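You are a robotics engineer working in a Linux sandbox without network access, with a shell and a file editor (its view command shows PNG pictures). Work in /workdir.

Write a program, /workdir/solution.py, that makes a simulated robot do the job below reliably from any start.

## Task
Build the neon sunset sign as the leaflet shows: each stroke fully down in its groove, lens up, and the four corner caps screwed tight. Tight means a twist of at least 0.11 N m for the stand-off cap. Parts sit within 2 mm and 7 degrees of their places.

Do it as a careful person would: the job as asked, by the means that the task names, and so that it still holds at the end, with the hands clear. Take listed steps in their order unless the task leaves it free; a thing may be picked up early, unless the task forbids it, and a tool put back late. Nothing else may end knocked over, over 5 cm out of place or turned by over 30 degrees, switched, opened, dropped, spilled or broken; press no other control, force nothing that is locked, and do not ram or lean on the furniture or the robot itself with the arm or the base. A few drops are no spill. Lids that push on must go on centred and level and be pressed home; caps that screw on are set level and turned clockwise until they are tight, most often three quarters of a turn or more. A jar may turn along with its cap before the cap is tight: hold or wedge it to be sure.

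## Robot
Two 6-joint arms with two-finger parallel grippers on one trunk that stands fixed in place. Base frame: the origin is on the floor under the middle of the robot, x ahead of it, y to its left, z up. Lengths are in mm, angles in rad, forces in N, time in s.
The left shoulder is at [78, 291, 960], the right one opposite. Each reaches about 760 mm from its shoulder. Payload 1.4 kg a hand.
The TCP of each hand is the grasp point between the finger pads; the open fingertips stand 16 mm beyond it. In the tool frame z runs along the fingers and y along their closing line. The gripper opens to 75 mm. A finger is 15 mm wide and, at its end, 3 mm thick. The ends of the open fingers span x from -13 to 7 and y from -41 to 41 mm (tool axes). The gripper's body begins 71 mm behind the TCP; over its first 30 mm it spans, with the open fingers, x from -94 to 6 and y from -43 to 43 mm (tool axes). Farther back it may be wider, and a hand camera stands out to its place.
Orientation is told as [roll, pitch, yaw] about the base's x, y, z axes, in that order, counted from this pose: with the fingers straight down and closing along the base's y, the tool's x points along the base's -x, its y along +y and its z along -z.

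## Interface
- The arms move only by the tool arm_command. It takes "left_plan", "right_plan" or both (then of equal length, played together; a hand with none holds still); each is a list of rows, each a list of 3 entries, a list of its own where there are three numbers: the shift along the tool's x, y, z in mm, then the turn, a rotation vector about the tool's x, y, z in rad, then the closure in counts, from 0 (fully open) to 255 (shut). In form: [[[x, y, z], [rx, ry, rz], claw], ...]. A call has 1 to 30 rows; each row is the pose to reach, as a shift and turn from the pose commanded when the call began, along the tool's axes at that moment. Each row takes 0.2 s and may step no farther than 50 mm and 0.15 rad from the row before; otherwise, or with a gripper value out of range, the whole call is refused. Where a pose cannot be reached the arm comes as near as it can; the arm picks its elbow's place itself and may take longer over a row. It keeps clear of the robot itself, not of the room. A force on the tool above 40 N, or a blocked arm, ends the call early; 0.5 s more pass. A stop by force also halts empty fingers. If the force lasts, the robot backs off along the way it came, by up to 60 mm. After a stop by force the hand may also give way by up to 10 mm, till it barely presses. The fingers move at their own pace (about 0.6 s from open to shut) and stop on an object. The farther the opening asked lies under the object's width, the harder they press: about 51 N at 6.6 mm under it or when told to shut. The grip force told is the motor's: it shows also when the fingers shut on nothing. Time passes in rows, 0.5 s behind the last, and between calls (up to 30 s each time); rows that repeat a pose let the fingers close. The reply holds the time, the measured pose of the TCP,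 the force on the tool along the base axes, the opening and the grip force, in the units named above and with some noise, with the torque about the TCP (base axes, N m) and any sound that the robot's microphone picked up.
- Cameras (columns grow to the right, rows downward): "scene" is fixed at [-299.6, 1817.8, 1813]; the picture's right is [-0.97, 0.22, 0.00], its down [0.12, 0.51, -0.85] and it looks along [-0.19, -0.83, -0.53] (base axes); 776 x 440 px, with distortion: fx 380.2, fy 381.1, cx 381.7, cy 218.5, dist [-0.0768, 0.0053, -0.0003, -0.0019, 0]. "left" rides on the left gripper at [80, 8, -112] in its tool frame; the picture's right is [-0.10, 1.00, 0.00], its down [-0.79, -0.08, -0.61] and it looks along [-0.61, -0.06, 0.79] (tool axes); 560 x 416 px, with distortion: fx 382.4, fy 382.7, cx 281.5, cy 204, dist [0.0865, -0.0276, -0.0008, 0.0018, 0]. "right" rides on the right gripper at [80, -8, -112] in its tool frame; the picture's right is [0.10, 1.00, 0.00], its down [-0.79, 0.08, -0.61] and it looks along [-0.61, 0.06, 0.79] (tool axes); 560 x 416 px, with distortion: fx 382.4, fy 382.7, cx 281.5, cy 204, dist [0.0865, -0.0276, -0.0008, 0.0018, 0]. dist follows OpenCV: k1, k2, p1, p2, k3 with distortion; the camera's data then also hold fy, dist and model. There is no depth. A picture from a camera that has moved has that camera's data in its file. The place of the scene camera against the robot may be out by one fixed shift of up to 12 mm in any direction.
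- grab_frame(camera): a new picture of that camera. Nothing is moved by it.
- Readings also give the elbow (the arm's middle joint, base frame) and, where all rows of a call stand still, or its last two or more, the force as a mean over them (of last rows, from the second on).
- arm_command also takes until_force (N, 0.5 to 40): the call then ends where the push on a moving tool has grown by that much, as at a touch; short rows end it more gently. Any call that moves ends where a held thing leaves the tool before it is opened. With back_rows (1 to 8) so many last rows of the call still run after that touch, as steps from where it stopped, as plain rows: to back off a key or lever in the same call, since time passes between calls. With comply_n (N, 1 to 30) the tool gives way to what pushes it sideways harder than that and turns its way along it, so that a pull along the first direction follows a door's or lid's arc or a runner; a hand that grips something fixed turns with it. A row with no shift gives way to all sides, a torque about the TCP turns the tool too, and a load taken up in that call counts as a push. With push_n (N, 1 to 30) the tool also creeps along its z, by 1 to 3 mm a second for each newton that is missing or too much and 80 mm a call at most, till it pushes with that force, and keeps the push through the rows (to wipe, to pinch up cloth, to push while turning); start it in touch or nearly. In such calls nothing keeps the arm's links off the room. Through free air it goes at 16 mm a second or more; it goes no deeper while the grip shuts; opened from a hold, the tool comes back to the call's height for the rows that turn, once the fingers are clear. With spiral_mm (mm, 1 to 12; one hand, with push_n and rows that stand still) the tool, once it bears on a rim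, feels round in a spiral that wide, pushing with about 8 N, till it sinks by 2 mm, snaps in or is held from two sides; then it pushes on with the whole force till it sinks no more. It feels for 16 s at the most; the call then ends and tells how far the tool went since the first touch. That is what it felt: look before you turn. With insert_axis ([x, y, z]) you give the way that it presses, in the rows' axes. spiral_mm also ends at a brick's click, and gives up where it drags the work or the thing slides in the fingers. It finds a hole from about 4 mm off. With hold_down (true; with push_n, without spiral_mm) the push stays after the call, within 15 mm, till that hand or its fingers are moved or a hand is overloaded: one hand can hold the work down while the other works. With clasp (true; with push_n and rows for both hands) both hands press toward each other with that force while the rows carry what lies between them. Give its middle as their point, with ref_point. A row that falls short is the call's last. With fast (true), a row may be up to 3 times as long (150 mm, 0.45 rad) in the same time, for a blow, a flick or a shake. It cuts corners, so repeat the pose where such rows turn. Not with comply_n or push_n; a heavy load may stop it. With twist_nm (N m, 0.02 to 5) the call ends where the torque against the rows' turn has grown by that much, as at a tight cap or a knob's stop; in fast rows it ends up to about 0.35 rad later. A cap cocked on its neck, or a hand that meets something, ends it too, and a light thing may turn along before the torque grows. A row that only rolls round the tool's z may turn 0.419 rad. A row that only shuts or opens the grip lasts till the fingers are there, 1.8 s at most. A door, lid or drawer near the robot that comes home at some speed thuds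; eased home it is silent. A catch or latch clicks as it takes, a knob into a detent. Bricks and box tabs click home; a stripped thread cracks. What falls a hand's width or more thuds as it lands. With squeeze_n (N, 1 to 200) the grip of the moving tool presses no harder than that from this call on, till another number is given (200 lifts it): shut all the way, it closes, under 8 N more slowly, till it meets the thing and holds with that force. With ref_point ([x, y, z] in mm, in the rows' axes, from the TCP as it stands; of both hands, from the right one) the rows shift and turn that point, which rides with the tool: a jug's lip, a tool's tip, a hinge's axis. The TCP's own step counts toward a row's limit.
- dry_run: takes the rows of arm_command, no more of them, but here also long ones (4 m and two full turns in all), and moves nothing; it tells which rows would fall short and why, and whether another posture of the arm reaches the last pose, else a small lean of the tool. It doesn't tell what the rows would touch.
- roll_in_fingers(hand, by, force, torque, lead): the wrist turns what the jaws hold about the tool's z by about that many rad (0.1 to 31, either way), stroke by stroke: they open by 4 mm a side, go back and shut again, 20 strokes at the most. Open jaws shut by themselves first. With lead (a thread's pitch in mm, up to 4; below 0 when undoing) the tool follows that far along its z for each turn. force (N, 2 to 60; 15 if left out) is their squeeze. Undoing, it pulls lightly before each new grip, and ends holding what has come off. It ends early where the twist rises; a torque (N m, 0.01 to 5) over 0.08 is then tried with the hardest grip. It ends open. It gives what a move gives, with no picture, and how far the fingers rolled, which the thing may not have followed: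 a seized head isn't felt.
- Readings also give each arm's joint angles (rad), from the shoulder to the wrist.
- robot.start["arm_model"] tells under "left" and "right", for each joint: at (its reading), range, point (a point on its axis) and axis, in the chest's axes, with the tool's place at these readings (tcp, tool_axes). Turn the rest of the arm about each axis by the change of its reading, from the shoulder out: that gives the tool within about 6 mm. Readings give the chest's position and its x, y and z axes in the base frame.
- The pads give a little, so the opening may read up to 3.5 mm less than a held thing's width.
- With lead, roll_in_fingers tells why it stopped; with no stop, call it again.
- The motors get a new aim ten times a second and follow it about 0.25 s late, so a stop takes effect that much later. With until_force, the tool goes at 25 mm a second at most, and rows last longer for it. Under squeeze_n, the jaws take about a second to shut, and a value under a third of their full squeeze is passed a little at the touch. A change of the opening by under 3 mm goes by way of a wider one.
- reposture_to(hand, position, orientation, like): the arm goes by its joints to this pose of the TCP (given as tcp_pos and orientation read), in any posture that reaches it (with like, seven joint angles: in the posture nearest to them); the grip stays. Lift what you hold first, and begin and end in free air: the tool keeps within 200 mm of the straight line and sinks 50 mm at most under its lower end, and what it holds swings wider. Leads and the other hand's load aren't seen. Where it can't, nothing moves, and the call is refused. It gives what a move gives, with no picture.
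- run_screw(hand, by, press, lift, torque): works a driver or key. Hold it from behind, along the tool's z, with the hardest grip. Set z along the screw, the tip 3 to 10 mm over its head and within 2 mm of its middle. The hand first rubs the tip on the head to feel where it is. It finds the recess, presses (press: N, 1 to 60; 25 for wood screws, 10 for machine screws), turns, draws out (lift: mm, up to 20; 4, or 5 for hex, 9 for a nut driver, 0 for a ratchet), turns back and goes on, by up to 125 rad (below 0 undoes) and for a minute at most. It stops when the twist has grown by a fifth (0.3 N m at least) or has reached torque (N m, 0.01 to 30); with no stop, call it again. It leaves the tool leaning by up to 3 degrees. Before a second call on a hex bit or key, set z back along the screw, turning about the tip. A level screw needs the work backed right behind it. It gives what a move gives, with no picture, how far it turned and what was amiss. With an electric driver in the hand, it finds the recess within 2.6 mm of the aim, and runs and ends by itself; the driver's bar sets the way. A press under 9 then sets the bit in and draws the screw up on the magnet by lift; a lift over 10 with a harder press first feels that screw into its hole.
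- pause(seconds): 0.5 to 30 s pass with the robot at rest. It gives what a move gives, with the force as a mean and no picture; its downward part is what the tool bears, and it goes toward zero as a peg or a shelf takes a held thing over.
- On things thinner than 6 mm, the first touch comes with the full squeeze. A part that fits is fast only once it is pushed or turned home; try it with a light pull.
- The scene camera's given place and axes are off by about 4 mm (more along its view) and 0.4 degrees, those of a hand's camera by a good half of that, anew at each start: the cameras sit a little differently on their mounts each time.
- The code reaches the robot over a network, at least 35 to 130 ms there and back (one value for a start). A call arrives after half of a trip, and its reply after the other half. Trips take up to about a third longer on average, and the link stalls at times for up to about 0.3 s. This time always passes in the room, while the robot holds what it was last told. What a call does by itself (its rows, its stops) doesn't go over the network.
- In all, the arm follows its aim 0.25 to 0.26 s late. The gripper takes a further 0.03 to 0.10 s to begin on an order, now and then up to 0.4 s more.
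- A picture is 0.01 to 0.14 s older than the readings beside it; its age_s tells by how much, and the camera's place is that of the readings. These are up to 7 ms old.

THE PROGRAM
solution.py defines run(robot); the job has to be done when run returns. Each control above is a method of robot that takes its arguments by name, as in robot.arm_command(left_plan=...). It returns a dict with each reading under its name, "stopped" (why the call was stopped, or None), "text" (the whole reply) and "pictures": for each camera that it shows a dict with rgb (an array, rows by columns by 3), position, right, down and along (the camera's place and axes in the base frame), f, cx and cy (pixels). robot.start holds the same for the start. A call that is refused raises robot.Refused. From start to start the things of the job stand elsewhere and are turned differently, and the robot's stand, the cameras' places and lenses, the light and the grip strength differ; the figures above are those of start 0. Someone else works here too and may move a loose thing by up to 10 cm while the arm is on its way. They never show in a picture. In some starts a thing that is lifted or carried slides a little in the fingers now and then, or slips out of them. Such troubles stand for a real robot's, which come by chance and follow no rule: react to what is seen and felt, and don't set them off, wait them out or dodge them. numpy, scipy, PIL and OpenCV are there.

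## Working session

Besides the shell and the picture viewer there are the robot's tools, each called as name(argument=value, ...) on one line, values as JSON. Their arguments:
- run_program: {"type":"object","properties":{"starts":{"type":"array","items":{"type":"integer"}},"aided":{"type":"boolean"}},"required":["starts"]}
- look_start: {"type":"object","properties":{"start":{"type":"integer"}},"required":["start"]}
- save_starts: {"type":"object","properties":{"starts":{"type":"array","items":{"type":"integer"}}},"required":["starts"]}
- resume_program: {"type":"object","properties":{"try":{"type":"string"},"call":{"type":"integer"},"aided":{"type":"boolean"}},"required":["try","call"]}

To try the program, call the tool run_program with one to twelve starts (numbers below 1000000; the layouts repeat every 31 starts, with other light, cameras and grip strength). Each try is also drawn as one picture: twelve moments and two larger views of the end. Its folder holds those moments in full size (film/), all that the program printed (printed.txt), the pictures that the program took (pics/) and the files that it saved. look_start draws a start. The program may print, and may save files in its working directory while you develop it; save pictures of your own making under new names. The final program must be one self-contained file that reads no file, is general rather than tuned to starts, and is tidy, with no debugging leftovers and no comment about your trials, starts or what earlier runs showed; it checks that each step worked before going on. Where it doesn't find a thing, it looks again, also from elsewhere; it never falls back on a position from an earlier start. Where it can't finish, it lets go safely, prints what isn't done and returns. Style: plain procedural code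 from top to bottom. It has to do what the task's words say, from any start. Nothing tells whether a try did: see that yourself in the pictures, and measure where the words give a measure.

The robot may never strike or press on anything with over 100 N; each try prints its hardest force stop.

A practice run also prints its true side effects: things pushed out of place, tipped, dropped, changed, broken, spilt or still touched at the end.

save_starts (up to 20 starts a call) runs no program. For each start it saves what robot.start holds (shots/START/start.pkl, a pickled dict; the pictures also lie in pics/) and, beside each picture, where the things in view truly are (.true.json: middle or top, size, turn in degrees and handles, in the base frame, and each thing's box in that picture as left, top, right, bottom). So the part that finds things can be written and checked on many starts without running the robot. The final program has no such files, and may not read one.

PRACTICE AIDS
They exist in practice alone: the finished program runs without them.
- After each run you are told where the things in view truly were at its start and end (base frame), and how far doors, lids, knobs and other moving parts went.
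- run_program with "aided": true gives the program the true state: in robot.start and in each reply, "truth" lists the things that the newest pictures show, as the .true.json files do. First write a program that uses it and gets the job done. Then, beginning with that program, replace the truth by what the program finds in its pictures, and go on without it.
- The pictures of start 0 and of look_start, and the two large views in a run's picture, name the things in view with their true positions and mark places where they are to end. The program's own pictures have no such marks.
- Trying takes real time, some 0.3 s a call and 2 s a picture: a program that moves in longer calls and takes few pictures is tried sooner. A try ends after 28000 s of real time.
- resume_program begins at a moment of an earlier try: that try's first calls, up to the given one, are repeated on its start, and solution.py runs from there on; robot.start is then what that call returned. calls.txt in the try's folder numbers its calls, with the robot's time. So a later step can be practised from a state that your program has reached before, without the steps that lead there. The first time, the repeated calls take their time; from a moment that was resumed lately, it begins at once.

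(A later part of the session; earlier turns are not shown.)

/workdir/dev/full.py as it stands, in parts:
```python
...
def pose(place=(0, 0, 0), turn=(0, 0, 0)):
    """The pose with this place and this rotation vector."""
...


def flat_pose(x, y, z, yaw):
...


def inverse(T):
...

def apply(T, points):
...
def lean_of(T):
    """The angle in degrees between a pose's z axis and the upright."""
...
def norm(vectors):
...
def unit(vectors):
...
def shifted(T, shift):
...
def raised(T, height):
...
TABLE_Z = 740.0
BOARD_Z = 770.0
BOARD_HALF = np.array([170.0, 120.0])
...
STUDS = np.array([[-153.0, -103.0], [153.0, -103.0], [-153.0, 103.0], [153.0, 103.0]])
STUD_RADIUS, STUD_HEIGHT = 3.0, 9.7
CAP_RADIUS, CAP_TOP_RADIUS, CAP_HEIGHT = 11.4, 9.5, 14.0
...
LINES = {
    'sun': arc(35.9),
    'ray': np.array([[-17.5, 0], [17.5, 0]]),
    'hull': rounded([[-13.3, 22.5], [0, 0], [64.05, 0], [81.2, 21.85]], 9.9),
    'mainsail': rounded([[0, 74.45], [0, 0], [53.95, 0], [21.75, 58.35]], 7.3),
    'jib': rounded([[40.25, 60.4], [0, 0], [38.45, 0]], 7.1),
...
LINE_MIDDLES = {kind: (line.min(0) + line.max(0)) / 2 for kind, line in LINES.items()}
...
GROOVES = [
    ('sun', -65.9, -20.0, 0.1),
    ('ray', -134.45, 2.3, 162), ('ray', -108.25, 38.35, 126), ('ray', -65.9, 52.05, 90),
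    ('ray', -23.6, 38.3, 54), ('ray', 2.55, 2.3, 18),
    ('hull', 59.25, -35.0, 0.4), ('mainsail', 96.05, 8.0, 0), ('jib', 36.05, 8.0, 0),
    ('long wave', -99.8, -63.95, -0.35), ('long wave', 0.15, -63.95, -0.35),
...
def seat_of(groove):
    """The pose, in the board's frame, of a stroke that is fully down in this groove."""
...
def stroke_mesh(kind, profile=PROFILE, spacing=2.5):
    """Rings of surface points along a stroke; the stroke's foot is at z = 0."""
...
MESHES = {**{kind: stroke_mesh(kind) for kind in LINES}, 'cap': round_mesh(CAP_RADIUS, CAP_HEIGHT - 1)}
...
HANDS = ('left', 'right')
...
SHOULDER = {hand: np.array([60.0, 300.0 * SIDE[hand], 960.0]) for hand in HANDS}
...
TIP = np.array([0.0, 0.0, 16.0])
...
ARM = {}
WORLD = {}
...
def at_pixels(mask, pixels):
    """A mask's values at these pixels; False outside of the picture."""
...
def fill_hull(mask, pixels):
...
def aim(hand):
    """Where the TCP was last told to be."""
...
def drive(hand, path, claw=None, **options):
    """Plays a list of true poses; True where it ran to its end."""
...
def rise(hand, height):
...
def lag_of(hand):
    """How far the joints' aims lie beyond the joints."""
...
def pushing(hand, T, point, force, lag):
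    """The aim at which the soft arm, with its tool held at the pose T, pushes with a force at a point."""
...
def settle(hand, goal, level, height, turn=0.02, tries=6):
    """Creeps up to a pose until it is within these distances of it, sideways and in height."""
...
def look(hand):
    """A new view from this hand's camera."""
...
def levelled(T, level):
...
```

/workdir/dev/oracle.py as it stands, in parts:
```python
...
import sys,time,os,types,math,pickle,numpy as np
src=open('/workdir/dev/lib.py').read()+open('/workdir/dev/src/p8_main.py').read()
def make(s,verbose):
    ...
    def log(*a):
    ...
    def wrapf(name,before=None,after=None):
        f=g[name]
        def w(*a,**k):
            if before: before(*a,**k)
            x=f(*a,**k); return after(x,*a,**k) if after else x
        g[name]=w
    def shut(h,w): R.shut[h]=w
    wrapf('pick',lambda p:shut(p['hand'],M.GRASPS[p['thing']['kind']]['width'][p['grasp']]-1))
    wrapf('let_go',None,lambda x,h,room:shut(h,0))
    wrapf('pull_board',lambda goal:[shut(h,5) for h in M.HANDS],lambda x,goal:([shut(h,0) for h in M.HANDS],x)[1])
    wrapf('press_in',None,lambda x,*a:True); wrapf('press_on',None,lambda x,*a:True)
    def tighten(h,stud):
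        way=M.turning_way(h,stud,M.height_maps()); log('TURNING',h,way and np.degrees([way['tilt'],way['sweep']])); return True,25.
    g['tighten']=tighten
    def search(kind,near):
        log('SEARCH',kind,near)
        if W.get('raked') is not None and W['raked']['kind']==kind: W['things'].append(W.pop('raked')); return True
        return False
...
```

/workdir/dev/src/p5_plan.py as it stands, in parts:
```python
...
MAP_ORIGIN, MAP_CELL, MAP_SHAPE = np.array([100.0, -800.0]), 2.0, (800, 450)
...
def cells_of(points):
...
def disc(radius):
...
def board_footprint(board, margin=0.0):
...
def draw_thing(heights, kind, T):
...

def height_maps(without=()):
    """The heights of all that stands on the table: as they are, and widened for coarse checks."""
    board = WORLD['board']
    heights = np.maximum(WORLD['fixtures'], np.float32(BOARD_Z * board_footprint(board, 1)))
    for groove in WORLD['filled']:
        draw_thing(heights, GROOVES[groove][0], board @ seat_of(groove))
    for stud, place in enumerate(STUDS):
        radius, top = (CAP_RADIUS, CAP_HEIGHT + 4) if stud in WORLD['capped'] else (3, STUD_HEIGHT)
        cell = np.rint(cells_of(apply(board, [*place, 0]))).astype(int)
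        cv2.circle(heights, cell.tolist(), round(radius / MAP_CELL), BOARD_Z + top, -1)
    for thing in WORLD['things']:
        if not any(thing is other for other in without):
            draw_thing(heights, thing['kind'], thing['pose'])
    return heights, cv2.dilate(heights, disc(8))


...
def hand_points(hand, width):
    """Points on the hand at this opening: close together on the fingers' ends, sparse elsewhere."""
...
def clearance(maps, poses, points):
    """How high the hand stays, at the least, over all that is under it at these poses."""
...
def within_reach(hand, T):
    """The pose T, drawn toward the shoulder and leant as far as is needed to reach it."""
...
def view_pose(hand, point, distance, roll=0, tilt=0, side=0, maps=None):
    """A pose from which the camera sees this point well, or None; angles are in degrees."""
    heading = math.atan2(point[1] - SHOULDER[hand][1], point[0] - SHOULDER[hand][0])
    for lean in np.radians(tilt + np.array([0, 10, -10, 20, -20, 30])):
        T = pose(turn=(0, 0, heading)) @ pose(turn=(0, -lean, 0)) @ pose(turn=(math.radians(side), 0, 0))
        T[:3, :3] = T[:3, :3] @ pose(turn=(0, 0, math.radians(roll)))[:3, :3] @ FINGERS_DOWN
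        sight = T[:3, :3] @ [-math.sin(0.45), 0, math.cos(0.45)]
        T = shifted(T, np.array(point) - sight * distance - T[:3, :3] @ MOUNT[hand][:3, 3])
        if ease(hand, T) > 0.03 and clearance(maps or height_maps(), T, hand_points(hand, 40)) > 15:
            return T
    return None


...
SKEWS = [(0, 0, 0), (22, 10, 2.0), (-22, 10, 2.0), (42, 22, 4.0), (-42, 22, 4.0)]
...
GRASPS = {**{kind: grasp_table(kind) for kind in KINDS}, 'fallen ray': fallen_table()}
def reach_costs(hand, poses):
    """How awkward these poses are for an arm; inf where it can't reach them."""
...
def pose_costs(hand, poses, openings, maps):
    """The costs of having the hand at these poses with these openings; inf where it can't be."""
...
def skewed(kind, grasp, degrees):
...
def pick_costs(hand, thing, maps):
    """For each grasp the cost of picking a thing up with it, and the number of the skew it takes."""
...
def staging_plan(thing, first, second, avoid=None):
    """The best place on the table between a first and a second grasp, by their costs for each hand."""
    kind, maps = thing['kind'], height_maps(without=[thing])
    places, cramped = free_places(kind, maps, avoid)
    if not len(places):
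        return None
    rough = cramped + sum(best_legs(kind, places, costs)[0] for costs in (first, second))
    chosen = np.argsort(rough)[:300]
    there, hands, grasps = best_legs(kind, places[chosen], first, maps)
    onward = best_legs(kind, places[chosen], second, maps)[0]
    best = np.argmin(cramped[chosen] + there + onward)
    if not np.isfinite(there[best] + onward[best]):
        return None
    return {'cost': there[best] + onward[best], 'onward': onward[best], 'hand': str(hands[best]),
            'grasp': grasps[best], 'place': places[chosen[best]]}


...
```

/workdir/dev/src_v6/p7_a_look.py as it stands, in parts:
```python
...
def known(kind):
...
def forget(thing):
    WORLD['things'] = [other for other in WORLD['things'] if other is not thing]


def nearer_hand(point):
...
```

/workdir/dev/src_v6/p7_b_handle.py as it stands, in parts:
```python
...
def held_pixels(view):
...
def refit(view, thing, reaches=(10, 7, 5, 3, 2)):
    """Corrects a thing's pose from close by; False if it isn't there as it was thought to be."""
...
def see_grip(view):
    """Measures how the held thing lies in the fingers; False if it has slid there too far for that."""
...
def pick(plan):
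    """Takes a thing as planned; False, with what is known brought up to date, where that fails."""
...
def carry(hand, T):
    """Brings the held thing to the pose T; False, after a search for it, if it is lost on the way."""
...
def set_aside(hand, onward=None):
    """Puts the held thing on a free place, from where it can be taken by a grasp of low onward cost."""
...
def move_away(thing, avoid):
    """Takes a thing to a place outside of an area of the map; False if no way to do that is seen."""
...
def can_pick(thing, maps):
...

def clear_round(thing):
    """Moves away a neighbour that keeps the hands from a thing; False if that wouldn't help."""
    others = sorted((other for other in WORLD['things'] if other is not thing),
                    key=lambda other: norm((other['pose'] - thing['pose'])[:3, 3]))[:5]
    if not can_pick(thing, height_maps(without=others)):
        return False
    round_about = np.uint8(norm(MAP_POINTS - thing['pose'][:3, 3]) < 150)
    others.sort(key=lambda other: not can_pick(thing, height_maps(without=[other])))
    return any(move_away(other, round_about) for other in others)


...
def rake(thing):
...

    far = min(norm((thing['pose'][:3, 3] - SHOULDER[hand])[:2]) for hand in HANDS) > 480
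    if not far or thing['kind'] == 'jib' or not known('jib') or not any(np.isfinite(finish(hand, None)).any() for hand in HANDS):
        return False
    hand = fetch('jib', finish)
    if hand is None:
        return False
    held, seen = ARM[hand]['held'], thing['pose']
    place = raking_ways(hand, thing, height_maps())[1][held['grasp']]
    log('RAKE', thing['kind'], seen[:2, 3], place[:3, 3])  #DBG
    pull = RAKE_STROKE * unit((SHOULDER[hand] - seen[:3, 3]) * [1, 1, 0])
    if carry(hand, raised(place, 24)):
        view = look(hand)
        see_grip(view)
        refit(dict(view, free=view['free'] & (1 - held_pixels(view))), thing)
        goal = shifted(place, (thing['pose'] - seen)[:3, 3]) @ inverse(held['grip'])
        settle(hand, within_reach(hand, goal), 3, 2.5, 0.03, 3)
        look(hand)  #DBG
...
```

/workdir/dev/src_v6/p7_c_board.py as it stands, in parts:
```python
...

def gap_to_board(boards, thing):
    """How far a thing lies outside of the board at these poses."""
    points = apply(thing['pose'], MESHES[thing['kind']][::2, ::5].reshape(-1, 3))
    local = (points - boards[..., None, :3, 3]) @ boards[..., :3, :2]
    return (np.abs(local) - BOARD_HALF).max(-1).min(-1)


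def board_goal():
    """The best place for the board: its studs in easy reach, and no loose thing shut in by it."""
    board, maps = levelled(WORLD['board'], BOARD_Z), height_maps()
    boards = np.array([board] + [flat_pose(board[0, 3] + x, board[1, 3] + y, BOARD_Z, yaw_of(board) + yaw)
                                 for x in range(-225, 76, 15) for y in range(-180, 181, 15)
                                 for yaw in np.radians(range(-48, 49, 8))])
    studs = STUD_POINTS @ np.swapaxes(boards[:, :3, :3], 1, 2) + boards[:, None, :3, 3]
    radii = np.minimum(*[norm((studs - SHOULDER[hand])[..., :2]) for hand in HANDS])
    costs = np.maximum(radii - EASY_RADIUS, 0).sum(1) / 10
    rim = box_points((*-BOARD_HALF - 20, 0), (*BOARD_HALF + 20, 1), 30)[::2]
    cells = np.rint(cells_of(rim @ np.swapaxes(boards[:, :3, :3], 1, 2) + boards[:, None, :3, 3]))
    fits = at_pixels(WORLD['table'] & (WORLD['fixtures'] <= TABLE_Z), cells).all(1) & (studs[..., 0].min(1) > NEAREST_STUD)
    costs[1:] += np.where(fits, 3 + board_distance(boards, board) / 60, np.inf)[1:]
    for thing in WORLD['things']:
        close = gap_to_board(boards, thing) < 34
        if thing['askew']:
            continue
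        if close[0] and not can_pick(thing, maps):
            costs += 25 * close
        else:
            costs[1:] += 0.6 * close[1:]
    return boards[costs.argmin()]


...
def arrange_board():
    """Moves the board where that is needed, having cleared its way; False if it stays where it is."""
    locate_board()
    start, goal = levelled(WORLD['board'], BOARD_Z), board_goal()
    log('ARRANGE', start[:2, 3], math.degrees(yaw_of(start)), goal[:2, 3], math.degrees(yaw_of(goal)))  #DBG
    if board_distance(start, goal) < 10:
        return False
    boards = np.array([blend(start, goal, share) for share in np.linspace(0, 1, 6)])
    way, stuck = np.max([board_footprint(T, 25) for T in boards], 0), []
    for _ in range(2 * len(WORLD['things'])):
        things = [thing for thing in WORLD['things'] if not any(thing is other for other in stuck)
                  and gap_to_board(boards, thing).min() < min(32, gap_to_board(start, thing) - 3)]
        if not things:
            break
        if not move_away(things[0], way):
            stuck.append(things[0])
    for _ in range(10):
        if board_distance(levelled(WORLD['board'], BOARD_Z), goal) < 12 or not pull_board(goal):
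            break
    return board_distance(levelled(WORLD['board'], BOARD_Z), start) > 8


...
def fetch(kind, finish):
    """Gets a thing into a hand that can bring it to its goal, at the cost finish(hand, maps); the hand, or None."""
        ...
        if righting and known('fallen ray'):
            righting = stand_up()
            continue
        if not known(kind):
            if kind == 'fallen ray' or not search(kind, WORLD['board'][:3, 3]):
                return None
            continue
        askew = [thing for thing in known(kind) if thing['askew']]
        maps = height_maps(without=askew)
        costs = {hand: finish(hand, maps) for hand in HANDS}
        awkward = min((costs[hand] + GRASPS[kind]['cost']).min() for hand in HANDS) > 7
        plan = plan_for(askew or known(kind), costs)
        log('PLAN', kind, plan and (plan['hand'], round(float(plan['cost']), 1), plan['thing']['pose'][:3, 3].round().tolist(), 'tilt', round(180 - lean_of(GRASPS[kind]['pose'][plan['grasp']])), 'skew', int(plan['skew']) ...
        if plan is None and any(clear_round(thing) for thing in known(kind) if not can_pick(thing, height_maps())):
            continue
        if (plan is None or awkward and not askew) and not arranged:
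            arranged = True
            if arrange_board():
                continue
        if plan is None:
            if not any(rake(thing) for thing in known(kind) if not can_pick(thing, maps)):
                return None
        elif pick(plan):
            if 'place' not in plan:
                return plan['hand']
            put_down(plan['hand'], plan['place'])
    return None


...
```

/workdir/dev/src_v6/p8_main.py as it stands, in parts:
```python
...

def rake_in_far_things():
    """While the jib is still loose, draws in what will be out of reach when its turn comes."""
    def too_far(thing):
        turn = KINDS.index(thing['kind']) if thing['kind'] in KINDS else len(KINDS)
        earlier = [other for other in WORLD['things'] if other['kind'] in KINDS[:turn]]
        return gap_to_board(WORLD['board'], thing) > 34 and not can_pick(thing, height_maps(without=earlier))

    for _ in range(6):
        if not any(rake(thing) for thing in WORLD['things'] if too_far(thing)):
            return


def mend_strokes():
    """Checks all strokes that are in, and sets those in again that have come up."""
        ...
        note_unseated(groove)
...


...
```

View /tmp/a.png

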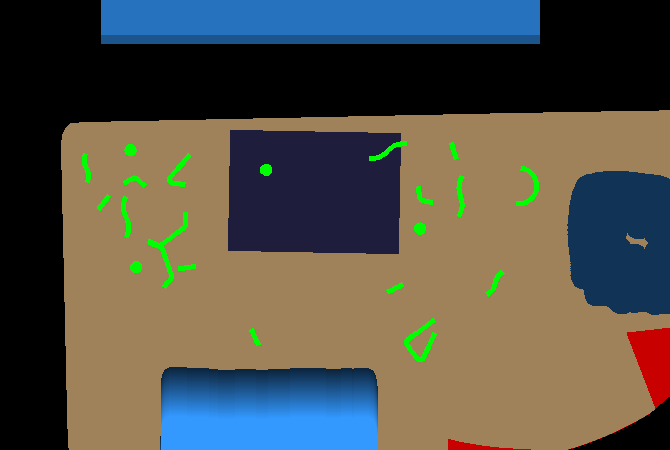

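```bash
cd /workdir/dev; python - <<'E'
p='src/p5_plan.py'; s=open(p).read()
s=s.replace('''def height_maps(without=()):
    """The heights of all that stands on the table: as they are, and widened for coarse checks."""
    board = WORLD['board']
    heights = np.maximum(WORLD['fixtures'], np.float32(BOARD_Z * board_footprint(board, 1)))
    for groove in WORLD['filled']:
        draw_thing(heights, GROOVES[groove][0], board @ seat_of(groove))
    for stud, place in enumerate(STUDS):
        radius, top = (CAP_RADIUS, CAP_HEIGHT + 4) if stud in WORLD['capped'] else (3, STUD_HEIGHT)
        cell = np.rint(cells_of(apply(board, [*place, 0]))).astype(int)
        cv2.circle(heights, cell.tolist(), round(radius / MAP_CELL), BOARD_Z + top, -1)
    for thing in WORLD['things']:
        if not any(thing is other for other in without):
            draw_thing(heights, thing['kind'], thing['pose'])
    return heights, cv2.dilate(heights, disc(8))
''','''def draw_board(heights):
    board = WORLD['board']
    np.maximum(heights, BOARD_Z * board_footprint(board, 1), out=heights)
    for groove in WORLD['filled']:
        draw_thing(heights, GROOVES[groove][0], board @ seat_of(groove))
    for stud, place in enumerate(STUDS):
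        radius, top = (CAP_RADIUS, CAP_HEIGHT + 4) if stud in WORLD['capped'] else (STUD_RADIUS, STUD_HEIGHT)
        cell = np.rint(cells_of(apply(board, [*place, 0]))).astype(int)
        cv2.circle(heights, cell.tolist(), round(radius / MAP_CELL), BOARD_Z + top, -1)


def things_but(*left_out):
    return [thing for thing in WORLD['things'] if not any(thing is other for other in left_out)]


def height_maps(things=None, with_board=True):
    """The heights of what stands on the table: as they are, and widened for coarse checks."""
    heights = WORLD['fixtures'].copy()
    if with_board:
        draw_board(heights)
    for thing in WORLD['things'] if things is None else things:
        draw_thing(heights, thing['kind'], thing['pose'])
    return heights, cv2.dilate(heights, disc(8))
''').replace("height_maps(without=[thing])","height_maps(things_but(thing))")
open(p,'w').write(s)

p='src/p7_a_look.py'; s=open(p).read()
s=s.replace("WORLD['things'] = [other for other in WORLD['things'] if other is not thing]","WORLD['things'] = things_but(thing)")
open(p,'w').write(s)

p='src/p7_b_handle.py'; s=open(p).read()
a=s.index("def clear_round(thing)")
s=s[:a]+'''# ---------------------------------------------------------------- getting at what lies too far off or too close to others

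# The jib serves as a rake.  This is its corner, with x along its long side and its foot turned back toward y.
HOOK = flat_pose(*-LINE_MIDDLES['jib'], 0, math.atan2(*-LINES['jib'][0][::-1]))
# The steps of a pull with it, in its own frame; the hand rises as it comes in.
RAKE_STROKE = 70.0
RAKE_STEPS = np.array([HOOK @ pose((-RAKE_STROKE * share, 0, 0), (0, 0.25 * share, 0)) @ inverse(HOOK)
                       for share in np.linspace(0.1, 1, 10)])


def outline_of(thing):
    return apply(thing['pose'], MESHES[thing['kind']][::2, ::5].reshape(-1, 3))


def gap_to_board(boards, points):
    """How far some points lie outside of the board at these poses, at the least."""
    local = (points - boards[..., None, :3, 3]) @ boards[..., :3, :2]
    return (np.abs(local) - BOARD_HALF).max(-1).min(-1)


def raking_ways(hand, thing, maps):
    """For each grasp of the jib the cost of hooking it behind a thing, and the jib's pose for that."""
    table, line = GRASPS['jib'], apply(thing['pose'], MESHES[thing['kind']].mean(1)) * [1, 1, 0]
    costs, places = np.full(len(table['cost']), np.inf), np.zeros(table['pose'].shape)
    middle, points = line.mean(0), line[2:-2:max(2, len(line) // 8)] if len(line) > 8 else line[:1]
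    outward = (middle - SHOULDER[hand])[:2]
    if thing['kind'] == 'jib' or not known('jib') or norm(outward) < 600 or hand != nearer_hand(middle):
        return costs, places
    # With the hook raised a little the hand leans more, and so reaches farther.
    hooks, awkward = map(np.array, zip(*[
        (pose((0, 0, max(3, 1.5 + 72 * lean)), (0, 0, math.atan2(outward[1], outward[0]) + turn))
         @ pose((0.67 * aside + short, -aside, 0), (0, -lean, 0)) @ inverse(HOOK),
         aside / 30 + abs(short - 18) / 20 + abs(turn) + 25 * lean)
        for turn in np.radians(range(-30, 31, 10)) for aside in range(14, 31, 4)
        for short in (12, 15, 18, 23, 30) for lean in (0, 0.035, 0.07)]))
    poses = np.concatenate([shifted(hooks, point + [0, 0, TABLE_Z]) for point in points])
    penalties = np.concatenate([awkward + norm(point - middle) / 15 for point in points])
    outline = stroke_mesh('jib', np.array([[8.0, 0], [4, 0], [0, 0], [-4, 0], [-8, 0]])).reshape(-1, 3)
    free = clearance(maps[:1] * 2, poses, (outline, outline[:1] + [0, 0, 4])) > 1
    poses, penalties, holds = poses[free], penalties[free], inverse(HOOK) @ table['pose']
    for grasp in np.nonzero(((holds @ [*TIP, 1])[:, 0] < -50) & (holds[:, 0, 2] > 0.5) & free.any())[0]:
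        best = np.argsort(penalties + reach_costs(hand, poses @ table['pose'][grasp]))[:600]
        start, later = (pose_costs(hand, poses[best] @ step @ table['pose'][grasp], np.full(len(best), 12), maps)
                        for step in (np.eye(4), RAKE_STEPS[2]))
        total = penalties[best] + start + 0.1 * later
        costs[grasp], places[grasp] = total.min(), poses[best[total.argmin()]]
    return costs, places


def rake(thing):
    """Draws a thing nearer, with the loose jib for a hook; False where that can't be done."""
    def finish(hand, _):
        return raking_ways(hand, thing, height_maps(things_but(*known('jib'))))[0] - 3

    hand = nearer_hand(thing['pose'][:3, 3])
    pull = RAKE_STROKE * unit((SHOULDER[hand] - thing['pose'][:3, 3]) * [1, 1, 0])
    if gap_to_board(WORLD['board'], outline_of(thing) + pull) < 0 or not np.isfinite(finish(hand, None)).any():
        return False
    places = raking_ways(hand, thing, height_maps(things_but(*known('jib'))))[1]
    if fetch('jib', finish) is None:
        return False
    held, seen = ARM[hand]['held'], thing['pose']
    place = places[held['grasp']]
    log('RAKE', thing['kind'], seen[:2, 3], place[:3, 3], lean_of(place))  #DBG
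    if carry(hand, raised(place, 24)):
        view = look(hand)
        see_grip(view)
        if refit(dict(view, free=view['free'] & (1 - held_pixels(view))), thing):
            place, hold = shifted(place, (thing['pose'] - seen)[:3, 3]), inverse(held['grip'])
            settle(hand, within_reach(hand, place @ hold), 3, 2.5, 0.03, 3)
            look(hand)  #DBG
            lag = lag_of(hand)
            drive(hand, [pushing(hand, T, T[:3, 3], np.zeros(3), lag) for T in place @ RAKE_STEPS @ hold])
            look(hand)  #DBG
            drive(hand, [shifted(aim(hand), -0.08 * pull)])
            rise(hand, 35)
            thing['pose'] = shifted(thing['pose'], 0.8 * pull)
        set_aside(hand)
        forget(thing)
        search(thing['kind'], thing['pose'][:3, 3])
    return True


def room_for(thing, maps):
    """Points on a hand that takes a thing in the best way, or else rakes it in; None if neither can be done."""
    kind, ways = thing['kind'], []
    for hand in HANDS:
        costs, skews = pick_costs(hand, thing, maps)
        ways.append((costs.min(), hand, thing['pose'] @ skewed(kind, costs.argmin(), SKEWS[skews[costs.argmin()]][0])))
        costs, places = raking_ways(hand, thing, maps)
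        ways.append((100 + costs.min(), hand, places[costs.argmin()] @ GRASPS['jib']['pose'][costs.argmin()]))
    cost, hand, T = min(ways, key=lambda way: way[0])
    return apply(T, np.vstack(hand_points(hand, 44))) if np.isfinite(cost) else None


def clear_round(thing):
    """Moves away a neighbour that keeps the hands from a thing; False if that wouldn't help."""
    room = room_for(thing, height_maps([thing]))
    if room is None:
        return False
    area = np.zeros(MAP_SHAPE, np.uint8)
    fill_hull(area, cells_of(np.vstack([room[room[:, 2] < thing['pose'][2, 3] + 28], outline_of(thing)])))
    near, avoid = cv2.dilate(area, disc(22)), cv2.dilate(area, disc(60))
    others = [other for other in things_but(thing) if at_pixels(near, cells_of(outline_of(other))).any()]
    others.sort(key=lambda other: not can_pick(thing, height_maps(things_but(other))))
    return any(move_away(other, avoid) for other in others)
'''
open(p,'w').write(s)

p='src/p7_c_board.py'; s=open(p).read()
a=s.index("def gap_to_board"); b=s.index("def board_goal")
s=s[:a]+s[b:]
s=s.replace("    board, maps = levelled(WORLD['board'], BOARD_Z), height_maps()\n    boards","    board = levelled(WORLD['board'], BOARD_Z)\n    boards")
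s=s.replace('''        close = gap_to_board(boards, thing) < 34
        if thing['askew']:
            continue
        if close[0] and not can_pick(thing, maps):
            costs += 25 * close
        else:
            costs[1:] += 0.6 * close[1:]
''','''        if not thing['askew']:
            costs[1:] += 0.6 * (gap_to_board(boards, outline_of(thing)) < 34)[1:]
            shut_in = room_for(thing, height_maps([thing])) is None
            room = room_for(thing, height_maps([thing], with_board=False)) if shut_in else None
            if room is not None:
                costs += 25 * (gap_to_board(boards, room[room[:, 2] < BOARD_Z + 22][::3]) < 28)
''')
s=s.replace('''        things = [thing for thing in WORLD['things'] if not any(thing is other for other in stuck)
                  and gap_to_board(boards, thing).min() < min(32, gap_to_board(start, thing) - 3)]
''','''        things = [thing for thing in things_but(*stuck)
                  if gap_to_board(boards, outline_of(thing)).min() < min(32, gap_to_board(start, outline_of(thing)) - 3)]
''')
s=s.replace("maps = height_maps(without=askew)","maps = height_maps(things_but(*askew))")
s=s.replace('''        if plan is None and any(clear_round(thing) for thing in known(kind) if not can_pick(thing, height_maps())):
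            continue
''','''        if plan is None and any(clear_round(thing) or rake(thing) for thing in known(kind) if not can_pick(thing, maps)):
            continue
''').replace('''            if not any(rake(thing) for thing in known(kind) if not can_pick(thing, maps)):
                return None
        elif pick(plan):''','''            return None
        if pick(plan):''')
open(p,'w').write(s)

p='src/p8_main.py'; s=open(p).read()
a=s.index("def rake_in_far_things"); b=s.index("def mend_strokes")
s=s[:a]+'''def rake_in_far_things():
    """While the jib is still loose, draws in what is out of the hands' reach."""
    for _ in range(10):
        far = [thing for thing in WORLD['things'] if not can_pick(thing, height_maps([thing]))]
        if not far or not (any(clear_round(thing) or rake(thing) for thing in far) or arrange_board()):
            return


'''+s[b:]
open(p,'w').write(s)
E
./mk.sh; grep -n "without=" src/*.py; python - <<'E'
s=open('oracle.py').read()
s=s.replace("wrapf('pull_board',lambda goal:[shut(h,5) for h in M.HANDS],lambda x,goal:([shut(h,0) for h in M.HANDS],x)[1])","wrapf('pull_board',lambda goal:[shut(h,5) for h in M.HANDS],lambda x,goal:([shut(h,0) for h in M.HANDS],x and W.update(board=goal),x)[2])")
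open('oracle.py','w').write(s)
E
export OMP_NUM_THREADS=1 OPENBLAS_NUM_THREADS=1; (python oracle.py 19 17 23 14 > /tmp/oracle1.txt 2>&1 &); python oracle.py 12 26 28 8 > /tmp/oracle2.txt 2>&1; sleep 12; cat /tmp/oracle[12].txt | sed -E 's/tilts \[[^]]*\]//' | cut -c1-260
```

```text
19 N 20 picks 37 down 17 away 9 pull 2 rake 1 []  ['[528.2, -56.3] -179.0 [513.2, -146.3] 133.0', '[513.2, -146.3] 133.0 [423.2, -71.3] 93.0', '[423.2, -71.3] 93.0 [423.2, -71.3] 93.0'] sim 1031 cpu 21
17 N 20 picks 31 down 11 away 6 pull 1 rake 2 []  ['[532.3, -48.9] 94.4 [427.3, -33.9] 94.4', '[427.3, -33.9] 94.4 [427.3, -33.9] 94.4'] sim 907 cpu 16
23 N 20 picks 27 down 7 away 1 pull 0 rake 1 []  ['[421.4, -81.2] -92.4 [421.4, -81.2] -92.4', '[421.4, -81.2] -92.4 [421.4, -81.2] -92.4'] sim 808 cpu 13
14 N 20 picks 24 down 4 away 0 pull 0 rake 0 []  ['[357.0, 97.4] -89.3 [357.0, 97.4] -89.3', '[357.0, 97.4] -89.3 [357.0, 97.4] -89.3'] sim 701 cpu 11
12 N 20 picks 32 down 12 away 6 pull 1 rake 1 []  ['[603.6, -56.7] -91.1 [483.6, 63.3] -91.1', '[483.6, 63.3] -91.1 [483.6, 63.3] -91.1'] sim 904 cpu 18
26 N 20 picks 34 down 14 away 7 pull 1 rake 1 []  ['[545.1, 35.0] -91.2 [440.1, -10.0] -91.2', '[440.1, -10.0] -91.2 [440.1, -10.0] -91.2'] sim 957 cpu 19
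28 N 20 picks 30 down 10 away 4 pull 1 rake 1 []  ['[535.5, 43.2] -89.7 [430.5, 28.2] -89.7', '[430.5, 28.2] -89.7 [430.5, 28.2] -89.7'] sim 881 cpu 16
8 N 20 picks 27 down 7 away 5 pull 1 rake 0 []  ['[537.2, -159.9] -89.8 [432.2, -39.9] -89.8', '[432.2, -39.9] -89.8 [432.2, -39.9] -89.8'] sim 788 cpu 12
```

```bash
cd /workdir/dev; python - <<'E'
p='src/p7_b_handle.py'; s=open(p).read()
s=s.replace("""    if thing['kind'] == 'jib' or not known('jib') or norm(outward) < 600 or hand != nearer_hand(middle):
""","""    if (thing['kind'] == 'jib' or any(GROOVES[groove][0] == 'jib' for groove in WORLD['filled'])
            or norm(outward) < 600 or hand != nearer_hand(middle)):
""")
s=s.replace("""    places = raking_ways(hand, thing, height_maps(things_but(*known('jib'))))[1]
    if fetch""","""    if fetch""").replace("    place = places[held['grasp']]\n","    place = raking_ways(hand, thing, height_maps())[1][held['grasp']]\n")
open(p,'w').write(s)
E
./mk.sh; python undef.py ../solution.py | grep -v "unused local"; python oracle.py 12 | cut -c1-100; rm -rf src_v6; cp -r src src_v6
```

```text
unused globals ['SUNK_PROFILE', '_', 'camera_mount', 'grasp_table', 'leads_of', 'off_seat', 'run', 'stroke_creases', 'time']
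12 N 20 picks 32 down 12 away 6 pull 1 rake 1 [] tilts [8, 0, 8, 22, 22, 50, 22, 15, 29, 22, 8, 0, 1
```

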